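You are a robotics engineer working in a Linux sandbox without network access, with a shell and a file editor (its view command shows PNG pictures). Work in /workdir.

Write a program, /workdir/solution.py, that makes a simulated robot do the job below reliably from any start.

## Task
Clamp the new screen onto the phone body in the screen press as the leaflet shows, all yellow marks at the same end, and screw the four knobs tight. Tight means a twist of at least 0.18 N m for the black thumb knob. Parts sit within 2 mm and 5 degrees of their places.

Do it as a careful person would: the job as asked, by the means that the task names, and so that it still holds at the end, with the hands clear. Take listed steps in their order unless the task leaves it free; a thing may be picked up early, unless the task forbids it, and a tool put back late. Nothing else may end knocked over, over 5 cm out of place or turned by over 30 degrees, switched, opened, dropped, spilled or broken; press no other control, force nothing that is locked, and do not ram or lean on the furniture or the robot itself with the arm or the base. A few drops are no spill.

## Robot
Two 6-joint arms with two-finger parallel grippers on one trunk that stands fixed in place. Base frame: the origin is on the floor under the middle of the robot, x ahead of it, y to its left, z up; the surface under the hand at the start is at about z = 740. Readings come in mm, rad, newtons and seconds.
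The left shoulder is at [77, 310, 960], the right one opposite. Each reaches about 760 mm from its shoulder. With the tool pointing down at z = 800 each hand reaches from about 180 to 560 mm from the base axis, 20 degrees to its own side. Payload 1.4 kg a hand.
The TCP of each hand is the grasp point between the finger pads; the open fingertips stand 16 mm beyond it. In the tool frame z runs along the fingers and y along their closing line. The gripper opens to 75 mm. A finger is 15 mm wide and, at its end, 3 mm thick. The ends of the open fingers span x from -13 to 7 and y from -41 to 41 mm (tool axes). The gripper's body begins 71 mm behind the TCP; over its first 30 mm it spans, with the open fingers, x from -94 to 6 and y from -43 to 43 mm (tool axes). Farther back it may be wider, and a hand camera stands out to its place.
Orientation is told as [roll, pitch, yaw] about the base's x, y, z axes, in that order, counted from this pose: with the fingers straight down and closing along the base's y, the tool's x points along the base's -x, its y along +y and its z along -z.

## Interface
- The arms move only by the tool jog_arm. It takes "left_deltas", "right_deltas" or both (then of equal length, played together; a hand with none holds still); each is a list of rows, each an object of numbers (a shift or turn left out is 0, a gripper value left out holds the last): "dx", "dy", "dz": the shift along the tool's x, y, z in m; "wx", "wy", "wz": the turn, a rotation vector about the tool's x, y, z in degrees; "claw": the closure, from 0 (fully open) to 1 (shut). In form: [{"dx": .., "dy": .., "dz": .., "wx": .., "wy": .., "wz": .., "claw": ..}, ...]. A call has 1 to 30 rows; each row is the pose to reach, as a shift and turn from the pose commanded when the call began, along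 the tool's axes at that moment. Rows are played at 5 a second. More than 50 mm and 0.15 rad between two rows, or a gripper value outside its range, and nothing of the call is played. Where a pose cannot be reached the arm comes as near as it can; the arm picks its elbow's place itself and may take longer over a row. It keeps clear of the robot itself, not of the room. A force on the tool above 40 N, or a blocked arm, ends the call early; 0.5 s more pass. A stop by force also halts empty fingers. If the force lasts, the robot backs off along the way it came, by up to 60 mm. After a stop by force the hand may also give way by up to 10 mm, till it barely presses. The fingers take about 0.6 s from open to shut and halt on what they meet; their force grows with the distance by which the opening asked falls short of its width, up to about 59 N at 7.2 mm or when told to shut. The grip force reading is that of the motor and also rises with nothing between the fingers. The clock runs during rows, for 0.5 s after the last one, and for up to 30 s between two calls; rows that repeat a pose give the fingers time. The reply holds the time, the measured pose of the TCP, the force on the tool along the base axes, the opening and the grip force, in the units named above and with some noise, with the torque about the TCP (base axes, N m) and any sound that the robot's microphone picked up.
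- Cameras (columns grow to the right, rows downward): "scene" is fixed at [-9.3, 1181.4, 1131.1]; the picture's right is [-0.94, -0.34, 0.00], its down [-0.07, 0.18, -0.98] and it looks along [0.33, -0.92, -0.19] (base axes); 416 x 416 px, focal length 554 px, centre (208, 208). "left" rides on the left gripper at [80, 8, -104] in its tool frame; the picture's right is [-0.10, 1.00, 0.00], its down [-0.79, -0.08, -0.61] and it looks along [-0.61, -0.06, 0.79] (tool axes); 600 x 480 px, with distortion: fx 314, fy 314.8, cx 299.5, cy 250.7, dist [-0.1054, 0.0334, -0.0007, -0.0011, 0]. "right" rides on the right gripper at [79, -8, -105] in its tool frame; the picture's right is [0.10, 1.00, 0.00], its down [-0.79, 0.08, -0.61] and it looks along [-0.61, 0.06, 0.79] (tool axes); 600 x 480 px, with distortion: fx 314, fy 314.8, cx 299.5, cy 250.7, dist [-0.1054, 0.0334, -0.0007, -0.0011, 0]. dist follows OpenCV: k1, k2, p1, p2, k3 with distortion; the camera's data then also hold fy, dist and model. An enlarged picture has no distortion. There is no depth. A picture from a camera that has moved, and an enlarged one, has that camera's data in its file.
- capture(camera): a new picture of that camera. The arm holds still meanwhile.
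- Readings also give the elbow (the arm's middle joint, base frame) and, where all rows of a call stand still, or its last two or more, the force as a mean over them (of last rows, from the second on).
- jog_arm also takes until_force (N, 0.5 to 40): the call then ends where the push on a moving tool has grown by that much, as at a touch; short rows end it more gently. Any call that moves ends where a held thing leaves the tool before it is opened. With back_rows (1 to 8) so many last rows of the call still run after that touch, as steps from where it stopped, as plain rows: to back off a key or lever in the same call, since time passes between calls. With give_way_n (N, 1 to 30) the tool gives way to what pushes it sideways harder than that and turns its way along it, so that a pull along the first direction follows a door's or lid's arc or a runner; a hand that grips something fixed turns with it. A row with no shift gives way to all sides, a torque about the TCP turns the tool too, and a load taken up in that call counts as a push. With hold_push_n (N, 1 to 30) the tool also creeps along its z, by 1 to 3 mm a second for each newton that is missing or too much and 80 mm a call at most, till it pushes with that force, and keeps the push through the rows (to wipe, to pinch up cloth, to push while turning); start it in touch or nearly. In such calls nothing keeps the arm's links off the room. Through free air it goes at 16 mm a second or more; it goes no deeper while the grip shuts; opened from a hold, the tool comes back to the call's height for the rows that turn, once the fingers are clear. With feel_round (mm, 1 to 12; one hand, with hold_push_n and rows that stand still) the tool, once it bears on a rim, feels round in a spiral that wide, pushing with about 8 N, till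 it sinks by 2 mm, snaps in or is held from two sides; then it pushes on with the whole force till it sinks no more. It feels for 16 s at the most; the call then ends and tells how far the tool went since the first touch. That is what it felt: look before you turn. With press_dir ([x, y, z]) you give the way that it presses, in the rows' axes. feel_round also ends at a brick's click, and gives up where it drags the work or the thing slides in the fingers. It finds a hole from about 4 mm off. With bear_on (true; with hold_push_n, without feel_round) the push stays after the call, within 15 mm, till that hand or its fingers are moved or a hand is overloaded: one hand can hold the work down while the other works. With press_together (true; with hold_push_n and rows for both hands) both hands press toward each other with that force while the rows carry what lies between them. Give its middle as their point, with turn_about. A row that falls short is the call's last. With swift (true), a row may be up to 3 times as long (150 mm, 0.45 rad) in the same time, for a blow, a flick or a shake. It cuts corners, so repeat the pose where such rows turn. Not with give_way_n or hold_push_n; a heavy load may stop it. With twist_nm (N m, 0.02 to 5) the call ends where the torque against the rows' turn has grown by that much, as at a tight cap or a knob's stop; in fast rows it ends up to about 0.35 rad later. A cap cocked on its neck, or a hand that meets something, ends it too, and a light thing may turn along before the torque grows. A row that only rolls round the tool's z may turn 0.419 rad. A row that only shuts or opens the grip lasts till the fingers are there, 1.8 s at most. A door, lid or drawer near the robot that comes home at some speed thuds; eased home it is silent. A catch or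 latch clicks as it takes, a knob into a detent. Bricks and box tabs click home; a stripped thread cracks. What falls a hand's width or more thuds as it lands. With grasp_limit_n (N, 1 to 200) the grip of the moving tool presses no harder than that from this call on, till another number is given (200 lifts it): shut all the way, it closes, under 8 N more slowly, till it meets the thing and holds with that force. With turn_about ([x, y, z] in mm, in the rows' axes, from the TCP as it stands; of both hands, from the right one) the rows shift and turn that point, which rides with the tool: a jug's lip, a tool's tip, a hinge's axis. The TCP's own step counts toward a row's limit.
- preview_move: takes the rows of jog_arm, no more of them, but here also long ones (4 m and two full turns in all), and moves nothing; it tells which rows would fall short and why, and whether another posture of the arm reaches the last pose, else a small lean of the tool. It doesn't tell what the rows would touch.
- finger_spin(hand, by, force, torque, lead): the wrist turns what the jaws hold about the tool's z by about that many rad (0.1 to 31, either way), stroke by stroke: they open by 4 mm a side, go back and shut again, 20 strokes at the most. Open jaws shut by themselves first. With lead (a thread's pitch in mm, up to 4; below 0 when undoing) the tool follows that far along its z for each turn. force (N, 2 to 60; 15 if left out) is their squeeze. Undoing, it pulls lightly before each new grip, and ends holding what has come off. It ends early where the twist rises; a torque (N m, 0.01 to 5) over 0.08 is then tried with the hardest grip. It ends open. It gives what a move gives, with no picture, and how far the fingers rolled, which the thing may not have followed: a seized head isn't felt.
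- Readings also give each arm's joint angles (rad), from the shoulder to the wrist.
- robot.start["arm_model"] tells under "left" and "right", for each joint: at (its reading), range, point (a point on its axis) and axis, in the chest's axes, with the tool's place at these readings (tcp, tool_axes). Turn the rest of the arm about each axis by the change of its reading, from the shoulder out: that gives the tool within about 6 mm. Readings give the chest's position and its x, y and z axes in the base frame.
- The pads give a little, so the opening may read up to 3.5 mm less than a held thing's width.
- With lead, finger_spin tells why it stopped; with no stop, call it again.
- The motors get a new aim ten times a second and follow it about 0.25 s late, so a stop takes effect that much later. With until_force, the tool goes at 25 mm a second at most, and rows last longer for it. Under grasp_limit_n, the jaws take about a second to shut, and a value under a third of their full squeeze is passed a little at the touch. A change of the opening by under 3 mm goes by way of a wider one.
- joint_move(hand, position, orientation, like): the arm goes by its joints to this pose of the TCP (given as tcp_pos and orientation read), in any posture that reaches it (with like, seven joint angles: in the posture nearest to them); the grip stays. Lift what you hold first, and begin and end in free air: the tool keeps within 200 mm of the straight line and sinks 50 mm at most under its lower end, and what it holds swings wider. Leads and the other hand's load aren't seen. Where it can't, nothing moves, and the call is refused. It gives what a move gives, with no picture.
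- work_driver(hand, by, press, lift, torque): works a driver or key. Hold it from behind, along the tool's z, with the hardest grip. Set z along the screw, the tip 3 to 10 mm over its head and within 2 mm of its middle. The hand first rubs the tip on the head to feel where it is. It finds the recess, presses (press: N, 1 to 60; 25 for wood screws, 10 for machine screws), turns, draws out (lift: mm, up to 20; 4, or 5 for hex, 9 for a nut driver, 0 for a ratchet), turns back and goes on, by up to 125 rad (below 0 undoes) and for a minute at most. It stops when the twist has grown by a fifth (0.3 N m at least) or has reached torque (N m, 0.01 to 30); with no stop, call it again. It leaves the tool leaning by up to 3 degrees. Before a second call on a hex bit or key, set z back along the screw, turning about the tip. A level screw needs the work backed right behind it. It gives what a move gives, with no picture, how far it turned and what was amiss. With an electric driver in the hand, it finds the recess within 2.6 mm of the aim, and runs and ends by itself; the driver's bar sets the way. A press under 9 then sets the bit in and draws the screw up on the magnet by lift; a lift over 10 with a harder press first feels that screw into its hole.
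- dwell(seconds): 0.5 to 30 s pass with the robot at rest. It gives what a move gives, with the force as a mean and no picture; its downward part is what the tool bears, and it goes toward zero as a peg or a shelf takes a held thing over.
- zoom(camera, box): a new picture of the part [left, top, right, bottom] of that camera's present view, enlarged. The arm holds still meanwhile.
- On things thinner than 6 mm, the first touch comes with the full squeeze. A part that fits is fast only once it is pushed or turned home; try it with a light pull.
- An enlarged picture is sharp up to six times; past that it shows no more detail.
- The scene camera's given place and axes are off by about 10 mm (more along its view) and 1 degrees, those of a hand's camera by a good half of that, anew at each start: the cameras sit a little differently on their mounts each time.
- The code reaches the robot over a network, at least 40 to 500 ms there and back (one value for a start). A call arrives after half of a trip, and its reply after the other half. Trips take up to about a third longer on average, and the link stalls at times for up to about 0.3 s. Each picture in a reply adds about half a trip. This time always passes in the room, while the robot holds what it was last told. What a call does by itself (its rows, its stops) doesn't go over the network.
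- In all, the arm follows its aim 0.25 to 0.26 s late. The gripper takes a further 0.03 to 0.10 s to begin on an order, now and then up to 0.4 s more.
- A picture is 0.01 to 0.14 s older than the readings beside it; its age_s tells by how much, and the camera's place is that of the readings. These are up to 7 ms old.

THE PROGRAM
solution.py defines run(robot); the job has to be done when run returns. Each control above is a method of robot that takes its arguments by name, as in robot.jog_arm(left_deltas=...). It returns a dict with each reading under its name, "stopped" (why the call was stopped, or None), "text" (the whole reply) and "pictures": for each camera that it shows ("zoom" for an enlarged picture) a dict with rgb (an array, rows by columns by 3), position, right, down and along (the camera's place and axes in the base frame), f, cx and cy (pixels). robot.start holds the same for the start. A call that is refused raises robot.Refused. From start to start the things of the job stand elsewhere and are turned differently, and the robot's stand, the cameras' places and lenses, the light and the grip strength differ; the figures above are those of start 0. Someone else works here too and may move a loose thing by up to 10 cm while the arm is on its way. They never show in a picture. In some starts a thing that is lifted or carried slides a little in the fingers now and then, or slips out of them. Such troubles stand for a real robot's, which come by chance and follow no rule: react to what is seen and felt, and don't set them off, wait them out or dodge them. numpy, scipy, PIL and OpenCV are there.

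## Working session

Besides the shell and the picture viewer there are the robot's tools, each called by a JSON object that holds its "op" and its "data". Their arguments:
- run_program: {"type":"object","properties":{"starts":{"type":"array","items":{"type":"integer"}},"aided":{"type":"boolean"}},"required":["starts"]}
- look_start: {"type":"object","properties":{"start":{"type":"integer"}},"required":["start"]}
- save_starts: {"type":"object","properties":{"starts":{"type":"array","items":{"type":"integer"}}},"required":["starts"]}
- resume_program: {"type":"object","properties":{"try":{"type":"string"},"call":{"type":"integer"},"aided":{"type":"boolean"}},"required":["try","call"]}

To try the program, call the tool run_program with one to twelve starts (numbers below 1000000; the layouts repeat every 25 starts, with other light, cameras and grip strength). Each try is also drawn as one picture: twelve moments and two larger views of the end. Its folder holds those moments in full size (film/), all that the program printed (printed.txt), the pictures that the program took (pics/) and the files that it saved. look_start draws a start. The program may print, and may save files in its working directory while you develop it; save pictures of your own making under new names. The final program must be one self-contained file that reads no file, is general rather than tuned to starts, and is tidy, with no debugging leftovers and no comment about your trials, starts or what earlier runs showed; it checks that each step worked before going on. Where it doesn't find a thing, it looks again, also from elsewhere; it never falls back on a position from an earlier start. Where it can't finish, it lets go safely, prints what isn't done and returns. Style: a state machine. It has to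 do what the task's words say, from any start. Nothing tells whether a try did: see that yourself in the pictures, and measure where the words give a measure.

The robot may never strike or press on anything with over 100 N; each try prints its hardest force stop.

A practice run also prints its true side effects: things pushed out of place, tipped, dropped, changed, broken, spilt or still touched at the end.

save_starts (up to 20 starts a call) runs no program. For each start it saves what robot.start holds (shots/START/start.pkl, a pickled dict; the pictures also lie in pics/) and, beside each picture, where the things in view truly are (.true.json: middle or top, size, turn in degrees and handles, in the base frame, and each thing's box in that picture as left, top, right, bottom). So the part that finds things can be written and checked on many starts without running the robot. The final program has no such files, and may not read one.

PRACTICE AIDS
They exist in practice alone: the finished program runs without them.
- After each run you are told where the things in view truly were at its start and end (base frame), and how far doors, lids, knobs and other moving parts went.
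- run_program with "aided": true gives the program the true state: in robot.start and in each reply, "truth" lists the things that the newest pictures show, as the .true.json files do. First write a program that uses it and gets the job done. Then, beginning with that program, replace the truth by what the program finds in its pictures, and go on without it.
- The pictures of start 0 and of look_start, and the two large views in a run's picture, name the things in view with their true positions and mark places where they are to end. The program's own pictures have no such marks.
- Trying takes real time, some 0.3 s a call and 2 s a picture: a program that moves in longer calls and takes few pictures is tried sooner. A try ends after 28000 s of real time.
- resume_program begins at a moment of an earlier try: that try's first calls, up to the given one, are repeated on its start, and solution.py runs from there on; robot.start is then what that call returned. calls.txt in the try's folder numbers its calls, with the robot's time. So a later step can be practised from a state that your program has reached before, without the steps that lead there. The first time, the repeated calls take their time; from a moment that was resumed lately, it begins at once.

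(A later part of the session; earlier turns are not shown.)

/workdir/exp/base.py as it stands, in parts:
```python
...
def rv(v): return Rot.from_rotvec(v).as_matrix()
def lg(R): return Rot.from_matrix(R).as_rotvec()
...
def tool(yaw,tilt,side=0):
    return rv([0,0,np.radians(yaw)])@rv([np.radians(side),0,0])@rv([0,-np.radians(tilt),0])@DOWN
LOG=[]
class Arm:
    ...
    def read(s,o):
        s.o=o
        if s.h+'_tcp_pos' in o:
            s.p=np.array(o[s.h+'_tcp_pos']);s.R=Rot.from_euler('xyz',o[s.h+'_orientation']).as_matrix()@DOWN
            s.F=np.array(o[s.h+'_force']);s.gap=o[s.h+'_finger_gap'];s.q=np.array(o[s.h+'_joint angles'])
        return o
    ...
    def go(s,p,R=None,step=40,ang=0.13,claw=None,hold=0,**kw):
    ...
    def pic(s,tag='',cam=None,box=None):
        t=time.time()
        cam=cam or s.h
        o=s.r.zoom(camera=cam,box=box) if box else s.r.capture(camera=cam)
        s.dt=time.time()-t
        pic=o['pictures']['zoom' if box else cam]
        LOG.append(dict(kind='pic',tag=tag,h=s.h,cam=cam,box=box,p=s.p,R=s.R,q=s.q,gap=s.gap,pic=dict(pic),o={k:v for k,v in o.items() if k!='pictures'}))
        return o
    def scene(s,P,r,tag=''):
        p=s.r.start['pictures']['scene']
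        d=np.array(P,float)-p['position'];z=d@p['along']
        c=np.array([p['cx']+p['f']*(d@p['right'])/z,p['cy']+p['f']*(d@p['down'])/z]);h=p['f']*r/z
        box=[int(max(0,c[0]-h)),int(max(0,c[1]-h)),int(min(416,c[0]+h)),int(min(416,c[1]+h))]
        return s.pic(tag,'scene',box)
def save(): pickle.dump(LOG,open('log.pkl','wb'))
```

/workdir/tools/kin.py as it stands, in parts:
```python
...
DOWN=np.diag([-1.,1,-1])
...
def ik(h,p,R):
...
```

View /tmp/m1.png

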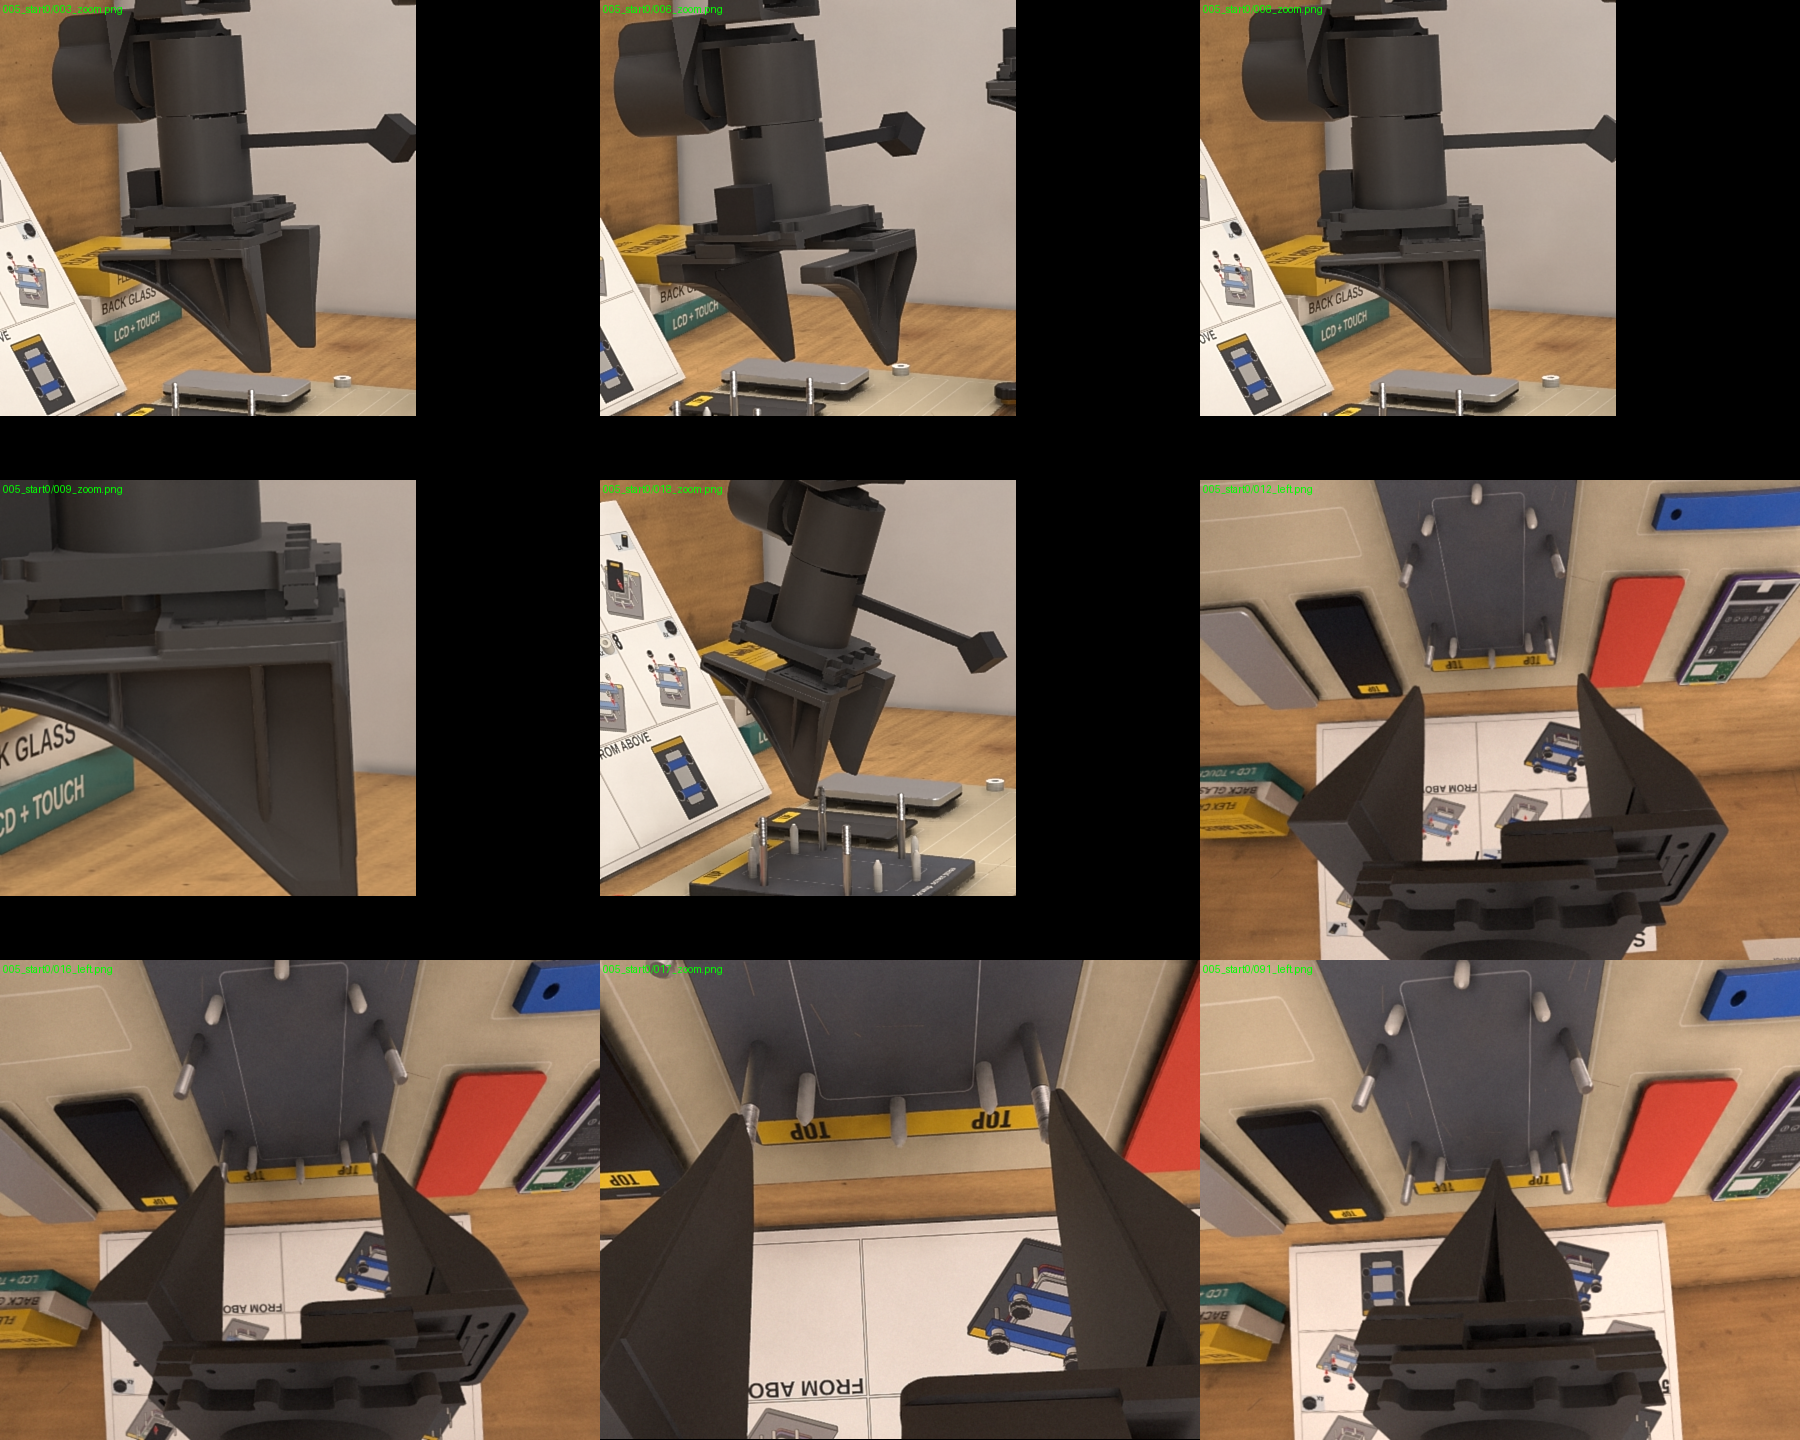

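```bash
cd /workdir && cat > tools/a1.py <<'E'
import pickle,sys,numpy as np
sys.path.insert(0,'tools')
from kin import *
np.set_printoptions(precision=1,suppress=True,linewidth=170,floatmode='fixed')
L=pickle.load(open(sys.argv[1]+'/log.pkl','rb'))
pq=None
for e in L:
    if e['kind']!='move':continue
    h=e['h'];o=e['o']
    qc=ik(h,e['cp'],e['cR'])[1]
    qm=ik(h,o[h+'_tcp_pos'],Rot.from_euler('xyz',o[h+'_orientation']).as_matrix()@DOWN)[1]
    j=np.array(o[h+'_joint angles'])
    qr=np.array([-j[0],j[1],j[3],j[4],j[5]-np.pi/2,-j[6]]) if h=='left' else np.array([j[0],j[1],j[3],j[4],np.pi/2-j[5],j[6]])
    if pq is not None: print('dc',(qc-pc)*1e3,'dq',(qm-pq)*1e3,'e',(qc-qm)*1e3,'chk %.1f'%(abs(qr-qm).max()*1e3))
    pq=qm;pc=qc
E
python3 tools/a1.py runs/005_start0; python3 -c "import matplotlib; print(matplotlib.__version__)"; python3 -c "import mujoco"; python3 -c "import numba"; which gcc
```

```text
dc [  110.3  -147.0   209.2   -62.1     0.0 -1286.0] dq [   96.8   -94.7   164.2   -52.3     1.1 -1267.0] e [  9.2 -26.1  21.7 -21.5   1.9 -46.2] chk 1.2
dc [ -72.2  130.7 -184.9   54.2    0.0  975.0] dq [ -57.6   80.4 -142.7   17.6    0.4  887.3] e [ -5.4  24.2 -20.5  15.1   1.4  41.4] chk 2.4
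dc [-331.4  354.0 -580.0  -94.5  140.8   40.4] dq [-332.2  351.5 -577.8  -76.0  118.8   64.5] e [ -4.6  26.7 -22.7  -3.4  23.5  17.4] chk 0.9
dc [   0.0   23.0  158.6 -181.6    0.0    0.0] dq [  -4.5   29.5  125.4 -145.9   12.3    7.8] e [ -0.1  20.2  10.6 -39.1  11.2   9.6] chk 0.7
dc [  14.7   89.2 -121.9   30.7   -4.6   14.0] dq [  5.7  81.7 -74.8 -33.4  -0.6   9.1] e [  8.9  27.7 -36.6  25.0   7.2  14.5] chk 4.1
dc [ 0.8  4.8 -8.9  4.0 -0.2  0.8] dq [  2.0   4.7 -22.9  10.7   0.2   3.0] e [  7.7  27.9 -22.6  18.3   6.7  12.3] chk 1.8
dc [ 0.8  4.9 -9.0  4.0 -0.2  0.7] dq [ 1.0  4.6 -3.5  0.5 -1.4  1.6] e [  7.4  28.2 -28.1  21.8   7.9  11.4] chk 1.4
dc [ 0.8  4.9 -9.1  4.1 -0.2  0.7] dq [  0.4   3.9 -10.0   4.3   1.0  -0.3] e [  7.9  29.2 -27.2  21.6   6.7  12.5] chk 1.3
dc [ 0.8  5.0 -9.2  4.1 -0.2  0.7] dq [  2.3   4.0 -11.4   7.1  -0.8   2.2] e [  6.3  30.1 -25.0  18.7   7.2  11.0] chk 2.6
dc [ 0.8  5.0 -9.3  4.2 -0.2  0.7] dq [  0.0   8.9 -11.1   3.9   1.4  -0.2] e [  7.1  26.2 -23.2  19.0   5.5  12.0] chk 2.2
dc [ 0.8  5.1 -9.4  4.3 -0.2  0.7] dq [  0.4   4.1 -11.0   5.9   0.3   0.5] e [  7.5  27.2 -21.6  17.3   5.0  12.2] chk 2.5
dc [-0.8 -5.1  9.4 -4.3  0.2 -0.7] dq [ 1.1  1.7 -3.7  2.8 -0.8  0.9] e [ 5.6 20.4 -8.5 10.3  6.0 10.6] chk 3.4
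dc [-0.8 -5.0  9.3 -4.2  0.2 -0.7] dq [ 0.2 -0.5  0.6 -1.1  0.3  0.3] e [ 4.6 15.9  0.1  7.2  6.0  9.5] chk 2.0
dc [-0.8 -5.0  9.2 -4.1  0.2 -0.7] dq [ 0.5  2.3  3.3  1.8 -0.7  1.2] e [3.4 8.6 6.1 1.3 6.9 7.5] chk 3.5
dc [-0.8 -4.9  9.1 -4.1  0.2 -0.7] dq [ 0.4  0.7  0.0  1.1 -0.9  0.1] e [ 2.2  3.0 15.1 -3.9  8.1  6.7] chk 3.5
dc [-0.8 -4.9  9.0 -4.0  0.2 -0.7] dq [-0.8 -1.4 20.9 -0.5  0.8  0.4] e [ 2.2 -0.4  3.2 -7.4  7.5  5.6] chk 0.9
dc [-0.8 -4.8  8.9 -4.0  0.2 -0.8] dq [ 0.0  0.1  0.3 -0.3  0.0  0.0] e [  1.5  -5.3  11.9 -11.0   7.8   4.8] chk 1.4
dc [-0.8 -4.8  8.8 -3.9  0.3 -0.8] dq [-0.3 -0.3  3.9 -1.6 -0.4 -1.5] e [  1.0  -9.8  16.7 -13.4   8.4   5.6] chk 1.5
dc [-0.8 -4.7  8.7 -3.9  0.3 -0.8] dq [ 0.3  2.0 23.0 -8.6  0.0  0.0] e [ -0.1 -16.4   2.4  -8.6   8.6   4.8] chk 1.1
dc [-0.8 -4.7  8.6 -3.8  0.3 -0.8] dq [-0.8 -0.5  1.8 -3.9  1.4 -0.4] e [ -0.1 -20.6   9.2  -8.5   7.4   4.4] chk 0.7
dc [-0.8 -4.6  8.5 -3.8  0.3 -0.8] dq [ 0.1 -0.4 13.7 -5.0 -0.9  0.9] e [ -0.9 -24.9   4.1  -7.3   8.6   2.8] chk 1.2
dc [ 0.8  4.6 -8.5  3.8 -0.3  0.8] dq [ 0.4 -0.4  0.8 -0.4 -0.1  0.4] e [ -0.5 -19.8  -5.2  -3.2   8.4   3.2] chk 1.5
dc [ 0.8  4.7 -8.6  3.8 -0.3  0.8] dq [ 0.5 -0.5  1.4 -0.9 -0.2  0.5] e [ -0.3 -14.6 -15.2   1.6   8.3   3.4] chk 2.1
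dc [ 0.8  4.7 -8.7  3.9 -0.3  0.8] dq [-0.3  0.7 -8.2  1.0  0.2 -1.4] e [  0.9 -10.6 -15.7   4.4   7.9   5.6] chk 1.7
dc [ 0.8  4.8 -8.8  3.9 -0.3  0.8] dq [ 0.6 -1.0 -1.4 -0.3 -1.3  0.9] e [  1.0  -4.9 -23.0   8.6   8.9   5.4] chk 1.9
dc [ 1.8 -2.2  4.0 -2.1 -0.6  1.7] dq [ 0.3 -1.9  2.9 -3.0  0.7  0.5] e [  2.6  -5.1 -22.0   9.5   7.6   6.7] chk 3.5
dc [ 1.8 -2.1  4.0 -2.1 -0.6  1.7] dq [ 0.7  0.3 -0.9  0.7  0.1 -0.3] e [  3.7  -7.6 -17.1   6.7   7.0   8.7] chk 2.6
dc [ 1.8 -2.1  3.9 -2.0 -0.6  1.8] dq [ 0.1  0.4 -1.1  0.7 -0.0  0.1] e [  5.5 -10.1 -12.1   4.0   6.4  10.4] chk 1.5
dc [ 1.8 -2.1  3.9 -2.0 -0.6  1.8] dq [ 0.6  2.0 -4.0  1.9 -0.5  1.5] e [  6.7 -14.1  -4.1   0.1   6.3  10.6] chk 1.6
dc [ 1.8 -2.1  3.9 -2.0 -0.6  1.8] dq [ 1.1 -1.4  2.1 -0.9 -0.3  1.1] e [  7.5 -14.9  -2.4  -1.0   6.1  11.3] chk 2.0
dc [ 1.8 -2.1  3.8 -2.0 -0.6  1.8] dq [ 2.3  1.4 -3.1  2.1  1.2  2.1] e [  7.0 -18.4   4.5  -5.1   4.3  10.9] chk 1.5
dc [-1.8  2.1 -3.8  2.0  0.6 -1.8] dq [ 0.7 -0.7  1.8 -1.1 -0.2  0.7] e [  4.4 -15.5  -1.1  -2.0   5.1   8.5] chk 1.7
dc [-1.8  2.1 -3.9  2.0  0.6 -1.8] dq [ 0.2 -0.2  0.4 -0.2 -0.1  0.2] e [  2.4 -13.2  -5.4   0.2   5.8   6.5] chk 1.6
dc [-1.8  2.1 -3.9  2.0  0.6 -1.8] dq [-0.1 -0.5  0.9 -0.4  0.0 -0.1] e [  0.6 -10.7 -10.1   2.6   6.3   4.9] chk 1.2
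dc [-1.8  2.1 -3.9  2.0  0.6 -1.8] dq [-1.0 -1.5  2.6 -2.9  1.1 -0.7] e [ -0.2  -7.1 -16.6   7.5   5.8   3.8] chk 2.1
dc [-1.8  2.1 -4.0  2.1  0.6 -1.7] dq [-0.4 -0.1 -0.1  0.3  0.1 -0.4] e [ -1.6  -4.8 -20.5   9.2   6.3   2.5] chk 2.0
dc [-1.8  2.2 -4.0  2.1  0.6 -1.7] dq [-1.6  0.6 -1.1  0.5 -0.1  0.4] e [ -1.8  -3.2 -23.4  10.9   7.0   0.4] chk 0.8
dc [-1.8  2.2 -4.0  2.1  0.6 -1.7] dq [-1.7 -1.5 -5.4 -0.6  0.4 -0.6] e [ -2.0   0.5 -22.0  13.5   7.2  -0.8] chk 2.5
dc [-1.8  2.2 -4.1  2.1  0.6 -1.7] dq [-0.5  3.1 -7.9  3.2 -1.3 -0.3] e [ -3.2  -0.4 -18.2  12.5   9.1  -2.2] chk 3.4
dc [-1.8  2.2 -4.1  2.1  0.6 -1.7] dq [-1.2 -1.9 -4.4 -1.7  1.6 -0.1] e [ -3.8   3.8 -17.9  16.3   8.1  -3.9] chk 0.8
dc [-1.8  2.2 -4.2  2.2  0.6 -1.7] dq [-0.4 -0.1 -0.2  0.4  0.1 -0.4] e [ -5.2   6.1 -21.9  18.1   8.5  -5.2] chk 1.0
dc [ 1.8 -2.2  4.2 -2.2 -0.6  1.7] dq [-0.2  0.1 -0.7  0.5  0.1 -0.2] e [ -3.2   3.7 -17.1  15.4   7.9  -3.3] chk 0.9
dc [ 1.8 -2.2  4.1 -2.1 -0.6  1.7] dq [ 0.5 -0.3 -0.1 -0.6  0.2  0.6] e [ -1.9   1.8 -12.9  13.9   7.1  -2.1] chk 1.6
dc [ 1.8 -2.2  4.1 -2.1 -0.6  1.7] dq [ 1.6 -0.2  0.3 -0.1  0.1 -0.3] e [-1.7 -0.2 -9.1 11.9  6.4 -0.0] chk 1.7
dc [ 1.8 -2.2  4.0 -2.1 -0.6  1.7] dq [ 2.3 -0.3 -0.2 -0.6 -2.6  2.3] e [-2.1 -2.1 -4.8 10.3  8.4 -0.6] chk 2.3
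dc [ 0.0 -0.8 -2.6  3.4  0.0  0.0] dq [-0.6  0.2 -0.3  0.2  0.2 -0.6] e [-1.5 -3.1 -7.1 13.5  8.2  0.0] chk 2.1
dc [ 0.0 -0.8 -2.6  3.4  0.0  0.0] dq [ 0.0 -0.1 -0.3  0.3  0.0  0.0] e [-1.5 -3.8 -9.4 16.5  8.2  0.0] chk 1.7
dc [ 0.0 -0.7 -2.6  3.4  0.0  0.0] dq [-1.0 -0.7  0.8 -0.0  0.3 -0.9] e [ -0.5  -3.8 -12.9  19.9   7.9   0.9] chk 1.8
dc [ 0.0 -0.7 -2.7  3.4  0.0  0.0] dq [-0.3 -0.4 -0.1  3.1  1.2 -0.6] e [ -0.3  -4.2 -15.4  20.1   6.7   1.6] chk 2.1
dc [ 0.0 -0.7 -2.7  3.4  0.0  0.0] dq [ 0.1 -0.5  0.8  0.6 -0.4 -0.0] e [ -0.4  -4.4 -18.9  22.9   7.1   1.6] chk 2.2
dc [ 0.0 -0.7 -2.7  3.4  0.0  0.0] dq [ 0.1  2.0 -3.9  8.8  0.8  1.0] e [ -0.4  -7.1 -17.7  17.5   6.3   0.6] chk 2.8
dc [ 0.0  0.7  2.7 -3.4  0.0  0.0] dq [ 0.9  1.0 -5.5  4.4 -0.3  0.9] e [-1.4 -7.5 -9.5  9.8  6.6 -0.3] chk 3.2
dc [ 0.0  0.7  2.7 -3.4  0.0  0.0] dq [-0.4  0.0  0.3 -0.3  0.1 -0.4] e [-0.9 -6.8 -7.1  6.7  6.5  0.1] chk 4.9
dc [ 0.0  0.7  2.7 -3.4  0.0  0.0] dq [-0.2  0.2 -0.4  0.2  0.1 -0.2] e [-0.7 -6.3 -4.0  3.1  6.4  0.3] chk 3.3
dc [ 0.0  0.7  2.6 -3.4  0.0  0.0] dq [ 0.6 -1.8  3.3 -3.8 -0.4  0.9] e [-1.4 -3.7 -4.8  3.5  6.8 -0.6] chk 1.2
dc [ 0.0  0.8  2.6 -3.4  0.0  0.0] dq [-0.4  0.0  0.3 -0.3  0.1 -0.4] e [-0.9 -3.0 -2.5  0.5  6.7 -0.2] chk 1.2
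dc [ 0.0  0.8  2.6 -3.4  0.0  0.0] dq [-0.2  0.2 -0.4  0.2  0.1 -0.2] e [-0.8 -2.4  0.5 -3.1  6.6 -0.0] chk 1.0
dc [ 0.0  0.8  2.5 -3.3  0.0  0.0] dq [ 0.6  1.0 -1.9  0.8 -0.2  0.6] e [-1.4 -2.6  4.9 -7.2  6.8 -0.6] chk 0.6
dc [ 0.0  0.8  2.5 -3.3  0.0  0.0] dq [ 0.2 -0.2  0.4 -0.2 -0.1  0.2] e [ -1.5  -1.6   7.0 -10.3   6.8  -0.8] chk 0.8
dc [ 0.0  0.8  2.5 -3.3  0.0  0.0] dq [-0.5 -0.4  1.5 -1.0  0.2 -0.5] e [ -1.0  -0.4   8.0 -12.6   6.7  -0.3] chk 1.4
dc [ 0.0  0.8  2.5 -3.3  0.0  0.0] dq [ 0.5  0.2 -1.6  0.9 -1.1  0.5] e [ -1.5   0.2  12.1 -16.8   7.8  -0.8] chk 0.8
dc [ 0.0 -0.8 -2.5  3.3  0.0  0.0] dq [-0.3  0.5 -0.9  0.9  1.0 -0.3] e [ -1.2  -1.1  10.6 -14.4   6.7  -0.4] chk 0.5
dc [ 0.0 -0.8 -2.5  3.3  0.0  0.0] dq [-0.4 -0.1 -0.2  0.4  0.1 -0.4] e [ -0.7  -1.8   8.2 -11.4   6.6  -0.0] chk 0.8
dc [ 0.0 -0.8 -2.5  3.3  0.0  0.0] dq [-0.3 -0.3  0.5 -0.2  0.1 -0.2] e [-0.5 -2.4  5.2 -7.9  6.5  0.2] chk 0.6
dc [ 0.0 -0.8 -2.5  3.3  0.0  0.0] dq [ 0.7 -1.3  2.7 -1.6 -0.2  0.6] e [-1.1 -1.9 -0.1 -3.0  6.7 -0.4] chk 1.5
dc [0.0 0.0 0.0 0.0 0.0 0.0] dq [-0.2  0.2 -0.4  0.2  0.1 -0.2] e [-0.9 -2.1  0.3 -3.2  6.7 -0.2] chk 1.3Traceback (most recent call last):
  File "<string>", line 1, in <module>
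    import matplotlib; print(matplotlib.__version__)
    ^^^^^^^^^^^^^^^^^
ModuleNotFoundError: No module named 'matplotlib'
Traceback (most recent call last):
  File "<string>", line 1, in <module>
    import numba
ModuleNotFoundError: No module named 'numba'
which: no gcc in (/usr/local/sbin:/usr/local/bin:/usr/sbin:/usr/bin:/sbin:/bin)
```

```bash
cd /workdir && cat >> exp/base.py <<'E'
def ik(h,p,R):
    y0=300 if h=='left' else -300
    W=np.array(p,float)-166.3*R[:,2]-44*R[:,0]-[60,y0,960]
    a=np.arctan2(W[1],W[0]); e=np.array([np.cos(a),np.sin(a),0]); n=np.array([-e[1],e[0],0])
    z=R[:,2]; b=np.arcsin(np.clip(z@n,-1,1))
    pitch=np.arctan2(-z[2],z@e)
    r=W@e-20-74*np.cos(pitch); hgt=W[2]+74*np.sin(pitch)
    D=np.hypot(r,hgt); L1=264;L2=np.hypot(245,60)
    Dc=min(D,L1+L2-1e-6)
    q2=np.pi/2-np.arctan2(hgt,r)-np.arccos(np.clip((L1**2+Dc**2-L2**2)/(2*L1*Dc),-1,1))
    q3=np.pi-np.arccos(np.clip((L1**2+L2**2-Dc**2)/(2*L1*L2),-1,1))+np.arctan2(60,245)
    q4=pitch-(q2+q3-np.pi/2)
    u=np.cos(pitch)*e-np.array([0,0,np.sin(pitch)]); x0=np.cross(n,u)
    q6=np.arctan2(np.cross(x0,R[:,0])@z,x0@R[:,0])
    return np.array([a,q2,q3,q4,b,q6])
def fk(h,q):
    p=np.array([60.,300 if h=='left' else -300,960]);R=rv([0,0,q[0]])
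    p=p+R@[20,0,0];R=R@rv([0,q[1],0]);p=p+R@[0,0,264];R=R@rv([0,q[2]-np.pi/2,0]);p=p+R@[245,0,60]
    R=R@rv([0,q[3],0]);p=p+R@[74,0,0];R=R@rv([0,0,q[4]])@rv([q[5],0,0]);p=p+R@[166.3,0,-44]
    return p,R@np.array([[0,0,1.],[0,1,0],[-1,0,0]])
def joints(h,o):
    j=np.array(o[h+'_joint angles'])
    return np.array([-j[0],j[1],j[3],j[4],j[5]-np.pi/2,-j[6]]) if h=='left' else np.array([j[0],j[1],j[3],j[4],np.pi/2-j[5],j[6]])
def qrows(s,qs,claw=None):
    rows=[]
    for q in qs:
        p,R=fk(s.h,q)
        r=dict(zip(('dx','dy','dz','wx','wy','wz'),map(float,np.r_[s.cR.T@(p-s.cp)/1000,np.degrees(lg(s.cR.T@R))])))
        if claw is not None: r['claw']=claw
        rows.append(r)
    s.cp,s.cR=p,R
    return rows
E
cat > exp/e2.py <<'E'
def run(robot):
    t0=time.time()
    L=Arm(robot,'left');R=Arm(robot,'right')
    print(robot.preview_move(left_deltas=[dict(dx=0.01),dict(dx=-0.5)])['text'])
    R.go([400,-300,900],tool(0,0),hold=2)
    L.go([550,100,880],tool(0,25),hold=2)
    rng=np.random.default_rng(0)
    d=np.array([7,27,22,20,20,20])*1e-3
    q0={a.h:joints(a.h,a.o) for a in (L,R)}
    for k in range(90):
        kw={};rec={}
        for a in (L,R):
            q=joints(a.h,a.o)
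            sg=np.where(rng.random(6)<0.5-(q-q0[a.h])/(4*d),1,-1)
            e=sg*d*rng.uniform(0.4,1.8,6)
            kw[a.h+'_deltas']=qrows(a,[q+e]*3);rec[a.h]=(q,q+e,a.p)
        o=robot.jog_arm(**kw)
        for a in (L,R):
            a.read(o);LOG.append(dict(kind='step',h=a.h,q0=rec[a.h][0],qc=rec[a.h][1],q=joints(a.h,o),p0=rec[a.h][2],p=a.p,F=a.F,T=o[a.h+'_torque']))
    for k in range(4):
        o=robot.dwell(seconds=0.5);print(o['left_tcp_pos'],o['left_orientation'],o['left_joint angles'],o['left_force'],o['left_torque'])
    print(t0%10000,time.time()%10000)
    save()
E
cat exp/base.py exp/e2.py > solution.py
```

```text
(no output)
```

{"op": "run_program", "data": {"starts": [0,1,2,3], "aided": true}}

```text
start 0: the program ran to its end; ended at 131 s after 97 calls; force stops 0; side effects: none; picture: runs/006_start0/film.png
truly, at the start (base frame, mm): red silicone pad middle [600.0, 230.0, 757.0], turned -90.0 degrees; purple phone body middle [600.0, 328.0, 758.0], turned -90.0 degrees; new black screen middle [600.0, -30.0, 756.0], turned -90.0 degrees; padded press plate middle [600.0, -128.0, 760.0], turned -90.0 degrees; blue clamp bar middle [493.0, 280.0, 753.0], turned -90.0 degrees; blue clamp bar middle [296.0, 83.0, 745.0], turned -54.0 degrees; white nylon collar middle [301.0, -11.0, 744.0], turned -95.0 degrees; white nylon collar middle [407.0, 119.0, 752.0], turned -56.0 degrees; white nylon collar middle [348.0, -232.0, 744.0], turned -14.0 degrees; white nylon collar middle [528.0, -207.0, 752.0], turned 16.0 degrees; black thumb knob middle [413.0, -25.0, 755.0], turned -57.0 degrees; black thumb knob middle [344.0, -107.0, 747.0], turned 2.0 degrees; black thumb knob middle [404.0, -147.0, 755.0], turned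 -119.0 degrees; black thumb knob middle [417.0, -302.0, 747.0], turned -112.0 degrees; screen press base middle [538.0, 100.0, 779.0], turned -90.0 degrees; beige work board middle [538.0, 100.0, 747.0], turned -90.0 degrees
truly, at the end (base frame, mm): red silicone pad middle [600.0, 230.0, 757.0], turned -90.0 degrees; purple phone body middle [600.0, 328.0, 758.0], turned -90.0 degrees; new black screen middle [600.0, -30.0, 756.0], turned -90.0 degrees; padded press plate middle [600.0, -128.0, 760.0], turned -90.0 degrees; blue clamp bar middle [493.0, 280.0, 753.0], turned -90.0 degrees; blue clamp bar middle [296.0, 83.0, 745.0], turned -54.0 degrees; white nylon collar middle [301.0, -11.0, 744.0], turned -95.0 degrees; white nylon collar middle [407.0, 119.0, 752.0], turned -56.0 degrees; white nylon collar middle [348.0, -232.0, 744.0], turned -14.0 degrees; white nylon collar middle [528.0, -207.0, 752.0], turned 16.0 degrees; black thumb knob middle [413.0, -25.0, 755.0], turned -57.0 degrees; black thumb knob middle [344.0, -107.0, 747.0], turned 2.0 degrees; black thumb knob middle [404.0, -147.0, 755.0], turned -119.0 degrees; black thumb knob middle [417.0, -302.0, 747.0], turned -112.0 degrees; screen press base middle [538.0, 100.0, 779.0], turned -90.0 degrees; beige work board middle [538.0, 100.0, 747.0], turned -90.0 degrees
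left hand would fall short: row 2 (row 2: joint 4 at its end (1 is at the shoulder); short by 332.0 mm and 0.0 rad; no clear posture reaches the last pose from here)
[552.8, 101.1, 879.1] [0.005, -0.456, -0.014] [0.41, 0.852, 0.0, 1.033, 0.834, 1.745, 0.36] [1.1, -0.2, -1.4] [-0.01, -0.06, 0.05]
[552.9, 100.9, 879.3] [0.005, -0.456, -0.014] [0.41, 0.85, 0.0, 1.033, 0.834, 1.745, 0.36] [1.3, -0.7, -1.4] [0.0, -0.02, 0.04]
[552.9, 100.8, 879.6] [0.005, -0.456, -0.014] [0.41, 0.85, 0.0, 1.033, 0.834, 1.745, 0.36] [1.1, 0.2, -1.7] [0.01, -0.04, 0.05]
[552.7, 100.7, 880.1] [0.005, -0.457, -0.014] [0.41, 0.85, 0.0, 1.033, 0.834, 1.745, 0.36] [2.7, -0.7, -1.8] [-0.01, -0.03, 0.05]
5773.040231227875 5883.544708490372

start 1: the program ran to its end; ended at 121 s after 97 calls; force stops 0; side effects: none; picture: runs/006_start1/film.png
truly, at the start (base frame, mm): red silicone pad middle [600.0, 230.0, 757.0], turned -90.0 degrees; purple phone body middle [600.0, 328.0, 758.0], turned -90.0 degrees; new black screen middle [600.0, -30.0, 756.0], turned -90.0 degrees; padded press plate middle [600.0, -128.0, 760.0], turned -90.0 degrees; blue clamp bar middle [253.0, 208.0, 745.0], turned -142.0 degrees; blue clamp bar middle [435.0, 340.0, 753.0], turned 95.0 degrees; white nylon collar middle [502.0, 226.0, 752.0], turned -162.0 degrees; white nylon collar middle [499.0, -122.0, 752.0], turned -143.0 degrees; white nylon collar middle [654.0, -243.0, 744.0], turned -30.0 degrees; white nylon collar middle [543.0, -193.0, 752.0], turned 169.0 degrees; black thumb knob middle [373.0, 67.0, 747.0], turned 101.0 degrees; black thumb knob middle [360.0, 18.0, 747.0], turned -62.0 degrees; black thumb knob middle [332.0, -72.0, 747.0], turned 150.0 degrees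; black thumb knob middle [355.0, -169.0, 747.0], turned 66.0 degrees; screen press base middle [538.0, 100.0, 779.0], turned -90.0 degrees; beige work board middle [538.0, 100.0, 747.0], turned -90.0 degrees
truly, at the end (base frame, mm): red silicone pad middle [600.0, 230.0, 757.0], turned -90.0 degrees; purple phone body middle [600.0, 328.0, 758.0], turned -90.0 degrees; new black screen middle [600.0, -30.0, 756.0], turned -90.0 degrees; padded press plate middle [600.0, -128.0, 760.0], turned -90.0 degrees; blue clamp bar middle [253.0, 208.0, 745.0], turned -142.0 degrees; blue clamp bar middle [435.0, 340.0, 753.0], turned 95.0 degrees; white nylon collar middle [502.0, 226.0, 752.0], turned -162.0 degrees; white nylon collar middle [499.0, -122.0, 752.0], turned -143.0 degrees; white nylon collar middle [654.0, -243.0, 744.0], turned -30.0 degrees; white nylon collar middle [543.0, -193.0, 752.0], turned 169.0 degrees; black thumb knob middle [373.0, 67.0, 747.0], turned 101.0 degrees; black thumb knob middle [360.0, 18.0, 747.0], turned -62.0 degrees; black thumb knob middle [332.0, -72.0, 747.0], turned 150.0 degrees; black thumb knob middle [355.0, -169.0, 747.0], turned 66.0 degrees; screen press base middle [538.0, 100.0, 779.0], turned -90.0 degrees; beige work board middle [538.0, 100.0, 747.0], turned -90.0 degrees
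left hand would fall short: row 2 (row 2: joint 4 at its end (1 is at the shoulder); short by 388.0 mm and 0.0 rad; no clear posture reaches the last pose from here)
[544.7, 103.2, 879.6] [-0.002, -0.426, 0.014] [0.408, 0.841, 0.0, 1.042, 0.866, 1.74, 0.387] [3.7, -0.7, -1.8] [0.05, 0.04, -0.05]
[544.7, 103.1, 879.8] [-0.002, -0.426, 0.014] [0.408, 0.841, 0.0, 1.042, 0.866, 1.738, 0.387] [4.7, -1.2, -0.6] [0.07, 0.02, -0.07]
[544.7, 103.0, 879.9] [-0.002, -0.426, 0.014] [0.408, 0.841, 0.0, 1.042, 0.866, 1.738, 0.387] [3.3, -0.6, -0.8] [0.06, 0.01, -0.04]
[544.8, 103.0, 880.1] [-0.002, -0.426, 0.014] [0.408, 0.841, 0.0, 1.042, 0.866, 1.738, 0.387] [3.0, -2.3, -1.2] [0.08, 0.03, -0.02]
5773.283370018005 5880.874560117722

start 2: the program ran to its end; ended at 116 s after 97 calls; force stops 0; side effects: none; picture: runs/006_start2/film.png
truly, at the start (base frame, mm): red silicone pad middle [600.0, 230.0, 757.0], turned -90.0 degrees; purple phone body middle [600.0, 328.0, 758.0], turned -90.0 degrees; new black screen middle [600.0, -30.0, 756.0], turned -90.0 degrees; padded press plate middle [600.0, -128.0, 760.0], turned -90.0 degrees; blue clamp bar middle [340.0, -49.0, 745.0], turned 52.0 degrees; blue clamp bar middle [457.0, 247.0, 753.0], turned -76.0 degrees; white nylon collar middle [341.0, -239.0, 744.0], turned -95.0 degrees; white nylon collar middle [346.0, 95.0, 744.0], turned 124.0 degrees; white nylon collar middle [657.0, 28.0, 752.0], turned 30.0 degrees; white nylon collar middle [462.0, -240.0, 744.0], turned 74.0 degrees; black thumb knob middle [440.0, -12.0, 755.0], turned -90.0 degrees; black thumb knob middle [460.0, -61.0, 755.0], turned 176.0 degrees; black thumb knob middle [389.0, -127.0, 752.0], turned 109.0 degrees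; black thumb knob middle [337.0, -169.0, 747.0], turned -115.0 degrees; screen press base middle [538.0, 100.0, 779.0], turned -90.0 degrees
truly, at the end (base frame, mm): red silicone pad middle [600.0, 230.0, 757.0], turned -90.0 degrees; purple phone body middle [600.0, 328.0, 758.0], turned -90.0 degrees; new black screen middle [600.0, -30.0, 756.0], turned -90.0 degrees; padded press plate middle [600.0, -128.0, 760.0], turned -90.0 degrees; blue clamp bar middle [340.0, -49.0, 745.0], turned 52.0 degrees; blue clamp bar middle [457.0, 247.0, 753.0], turned -76.0 degrees; white nylon collar middle [341.0, -239.0, 744.0], turned -95.0 degrees; white nylon collar middle [346.0, 95.0, 744.0], turned 124.0 degrees; white nylon collar middle [657.0, 28.0, 752.0], turned 30.0 degrees; white nylon collar middle [462.0, -240.0, 744.0], turned 74.0 degrees; black thumb knob middle [440.0, -12.0, 755.0], turned -90.0 degrees; black thumb knob middle [460.0, -61.0, 755.0], turned 176.0 degrees; black thumb knob middle [389.0, -127.0, 752.0], turned 109.0 degrees; black thumb knob middle [337.0, -169.0, 747.0], turned -115.0 degrees; screen press base middle [538.0, 100.0, 779.0], turned -90.0 degrees; beige work board middle [538.0, 100.0, 747.0], turned -90.0 degrees
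left hand would fall short: row 2 (row 2: joint 4 at its end (1 is at the shoulder); short by 337.0 mm and 0.0 rad; no clear posture reaches the last pose from here)
[555.4, 104.9, 878.0] [0.026, -0.46, 0.003] [0.408, 0.864, 0.0, 1.014, 0.846, 1.773, 0.375] [6.5, -3.9, 0.5] [0.01, 0.03, 0.02]
[555.4, 105.0, 878.1] [0.026, -0.46, 0.003] [0.408, 0.864, 0.0, 1.014, 0.846, 1.773, 0.375] [6.5, -3.5, 1.2] [0.01, 0.0, 0.01]
[555.4, 105.0, 878.1] [0.026, -0.46, 0.003] [0.408, 0.864, 0.0, 1.014, 0.846, 1.773, 0.375] [7.2, -3.2, 0.4] [0.06, -0.01, 0.02]
[555.3, 105.0, 878.1] [0.026, -0.46, 0.003] [0.408, 0.864, 0.0, 1.016, 0.846, 1.773, 0.375] [7.6, -3.8, 1.0] [0.02, 0.02, 0.06]
5774.666305303574 5874.259254932404

start 3: the program crashed; ended at 47 s after 37 calls; force stops 0; side effects: none; picture: runs/006_start3/film.png
truly, at the start (base frame, mm): red silicone pad middle [600.0, 230.0, 757.0], turned -90.0 degrees; purple phone body middle [600.0, 328.0, 758.0], turned -90.0 degrees; new black screen middle [600.0, -30.0, 756.0], turned -90.0 degrees; padded press plate middle [600.0, -128.0, 760.0], turned -90.0 degrees; blue clamp bar middle [576.0, 393.0, 753.0], turned 5.0 degrees; blue clamp bar middle [419.0, 358.0, 753.0], turned 94.0 degrees; white nylon collar middle [418.0, 139.0, 752.0], turned 1.0 degrees; white nylon collar middle [408.0, 66.0, 752.0], turned -13.0 degrees; white nylon collar middle [671.0, 147.0, 752.0], turned 87.0 degrees; white nylon collar middle [543.0, -218.0, 752.0], turned 42.0 degrees; black thumb knob middle [459.0, -19.0, 755.0], turned 100.0 degrees; black thumb knob middle [336.0, -9.0, 747.0], turned -132.0 degrees; black thumb knob middle [394.0, -80.0, 749.0], turned -89.0 degrees; black thumb knob middle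 [429.0, -254.0, 747.0], turned -75.0 degrees; screen press base middle [538.0, 100.0, 779.0], turned -90.0 degrees; beige work board middle [538.0, 100.0, 747.0], turned -90.0 degrees
truly, at the end (base frame, mm): red silicone pad middle [600.0, 230.0, 757.0], turned -90.0 degrees; purple phone body middle [600.0, 328.0, 758.0], turned -90.0 degrees; new black screen middle [600.0, -30.0, 756.0], turned -90.0 degrees; padded press plate middle [600.0, -128.0, 760.0], turned -90.0 degrees; blue clamp bar middle [576.0, 393.0, 753.0], turned 5.0 degrees; blue clamp bar middle [419.0, 358.0, 753.0], turned 94.0 degrees; white nylon collar middle [418.0, 139.0, 752.0], turned 1.0 degrees; white nylon collar middle [408.0, 66.0, 752.0], turned -13.0 degrees; white nylon collar middle [671.0, 147.0, 752.0], turned 87.0 degrees; white nylon collar middle [543.0, -218.0, 752.0], turned 42.0 degrees; black thumb knob middle [459.0, -19.0, 755.0], turned 100.0 degrees; black thumb knob middle [336.0, -9.0, 747.0], turned -132.0 degrees; black thumb knob middle [394.0, -80.0, 749.0], turned -89.0 degrees; black thumb knob middle [429.0, -254.0, 747.0], turned -75.0 degrees; screen press base middle [538.0, 100.0, 779.0], turned -90.0 degrees; beige work board middle [538.0, 100.0, 747.0], turned -90.0 degrees
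left hand would fall short: row 2 (row 2: joint 4 at its end (1 is at the shoulder); short by 326.0 mm and 0.0 rad; no clear posture reaches the last pose from here)
Traceback (most recent call last):
  File "solution.py", line 102, in run
    o=robot.jog_arm(**kw)
Refused: row 1 steps farther than a row can; nothing moved
```

```bash
cd /workdir; cat > tools/plot.py <<'E'
import numpy as np
from PIL import Image,ImageDraw
COL=['red','blue','green','orange','purple','black','cyan','brown']
def panel(series,title='',W=440,H=320,line=False):
    im=Image.new('RGB',(W,H),'white');d=ImageDraw.Draw(im)
    X=np.concatenate([s[0] for s in series]);Y=np.concatenate([s[1] for s in series])
    x0,x1,y0,y1=X.min(),X.max()+1e-9,Y.min(),Y.max()+1e-9
    fx=lambda x:35+(x-x0)/(x1-x0)*(W-45); fy=lambda y:H-20-(y-y0)/(y1-y0)*(H-40)
    def ticks(a,b):
        s=10**np.floor(np.log10((b-a)/4)); s*= 5 if (b-a)/s>25 else 2 if (b-a)/s>10 else 1
        return np.arange(np.ceil(a/s)*s,b,s)
    for t in ticks(x0,x1): d.line([fx(t),20,fx(t),H-20],fill='#ddd');d.text((fx(t)-8,H-15),'%g'%round(t,6),fill='black')
    for t in ticks(y0,y1): d.line([35,fy(t),W-10,fy(t)],fill='#ddd');d.text((2,fy(t)-5),'%g'%round(t,6),fill='black')
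    for k,(x,y) in enumerate(series):
        for a,b in zip(x,y): d.ellipse([fx(a)-2,fy(b)-2,fx(a)+2,fy(b)+2],fill=COL[k%8])
        if line and len(x)>1: d.line([(fx(a),fy(b)) for a,b in zip(x,y)],fill=COL[k%8])
    d.text((40,3),title,fill='black');return im
def grid(ims,cols,out):
    w=max(i.width for i in ims);h=max(i.height for i in ims)
    M=Image.new('RGB',(w*cols,h*((len(ims)+cols-1)//cols)),'white')
    for k,i in enumerate(ims):M.paste(i,(k%cols*w,k//cols*h))
    if M.width>1800: M=M.resize((1800,int(M.height*1800/M.width)),Image.LANCZOS)
    M.save(out)
E
cat > tools/a2.py <<'E'
import pickle,sys,glob,numpy as np
sys.path.insert(0,'tools')
from plot import *
Ls=[pickle.load(open(f,'rb')) for f in sorted(glob.glob(sys.argv[1]+'_*/log.pkl'))]
ims=[]
for h in ('left','right'):
  for j in range(6):
    S=[]
    for L in Ls:
        E=[e for e in L if e['kind']=='step' and e['h']==h]
        S.append((np.array([(e['qc']-e['q0'])[j]*1e3 for e in E]),np.array([(e['q']-e['q0'])[j]*1e3 for e in E])))
    ims.append(panel(S,f'{h} j{j+1}: dq vs e0'))
grid(ims,3,'/tmp/m1.png')
E
python3 tools/a2.py runs/006
```

```text
(no output)
```

View /tmp/m1.png

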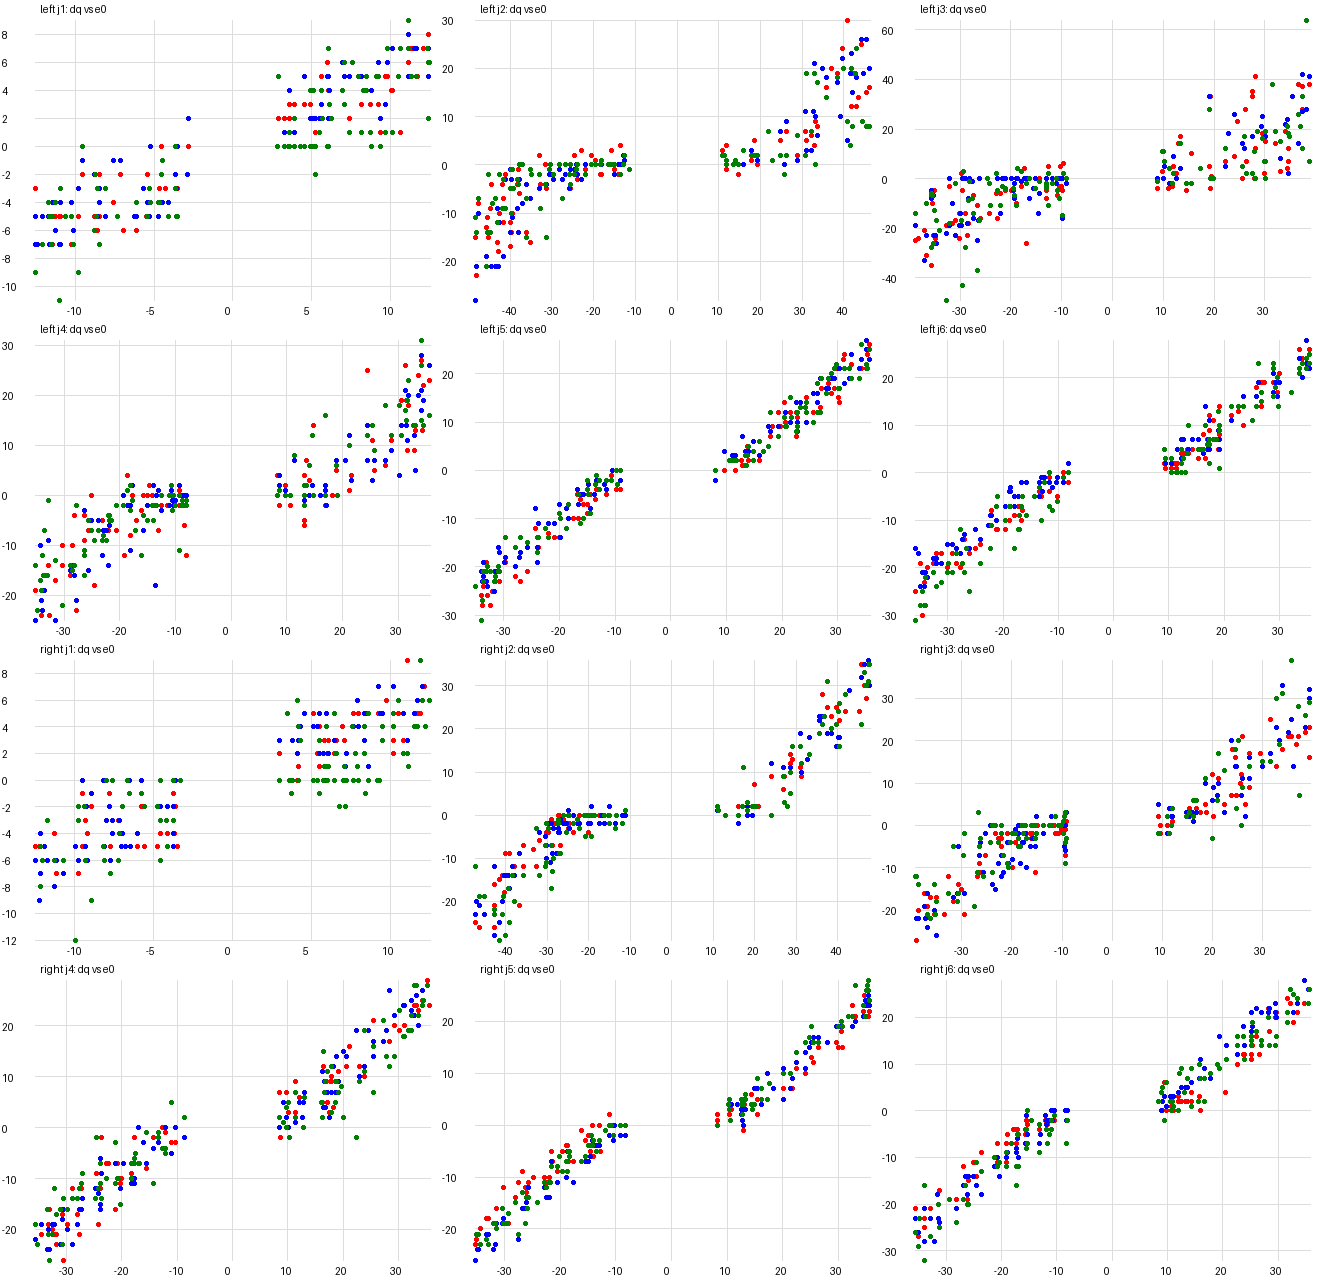

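```bash
cd /workdir
cat > exp/e3.py <<'E'
def zoomat(a,P,r,tag=''):
    p=LOG[[i for i,e in enumerate(LOG) if e['kind']=='pic' and e['cam']==a.h and not e['box']][-1]]['pic']
    d=np.array(P,float)-p['position'];z=d@p['along']
    c=np.array([p['cx']+p['f']*(d@p['right'])/z,p['cy']+p['f']*(d@p['down'])/z]);h=p['f']*r/z
    box=[int(max(0,c[0]-h*1.25)),int(max(0,c[1]-h)),int(min(600,c[0]+h*1.25)),int(min(480,c[1]+h))]
    a.pic(tag,box=box)
def run(robot):
    L=Arm(robot,'left');R=Arm(robot,'right')
    T=robot.start['truth'];T=T['things'] if isinstance(T,dict) else T
    B=np.array([538,100,758.])
    R.go([380,-300,930],tool(0,0),hold=1)
    for a in (L,R):
        for c in (0.5,1,0):
            a.go(a.cp,claw=c,hold=1);a.pic('claw',box=[150,140,450,380])
    for p,y,t in [((490,100,900),0,5),((500,100,860),0,8),((538,100,900),0,22),((538,100,850),0,20),((520,60,860),-45,22),((510,130,860),40,15),((480,100,880),-90,0),((570,60,850),-25,30)]:
        L.go(p,tool(y,t),hold=3);L.pic('base');L.pic('base',box=[100,0,500,320])
    L.go((503,148,835),tool(0,10),hold=3);L.pic('base');zoomat(L,(503,148,800),25,'stud');L.scene(B,70)
    L.go([380,330,930],tool(0,0),hold=1)
    for p,y,t in [((450,0,900),40,20),((480,20,860),40,25),((500,-40,880),70,30),((480,20,900),0,25)]:
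        R.go(p,tool(y,t),hold=3);R.pic('base')
    for n in ('collar','knob'):
        c=[t for t in T if n in t['name'] and t['centre'][1]<0 and t['centre'][0]<450]
        c.sort(key=lambda t:-t['tilt'])
        for t in c[:2]:
            P=np.array(t['centre'])
            R.go(P+[0,0,45],tool(0,10),hold=3);R.pic(n);zoomat(R,P,30,n)
            if t['tilt']>20:
                R.go(P+[0,0,45],tool(-80,10),hold=3);R.pic(n);zoomat(R,P,30,n)
                R.go(P+[0,0,45],tool(130,10),hold=3);R.pic(n);zoomat(R,P,30,n)
            R.go(P+[0,0,100],tool(0,10))
    save()
E
cat exp/base.py exp/e3.py > solution.py
```

```text
(no output)
```

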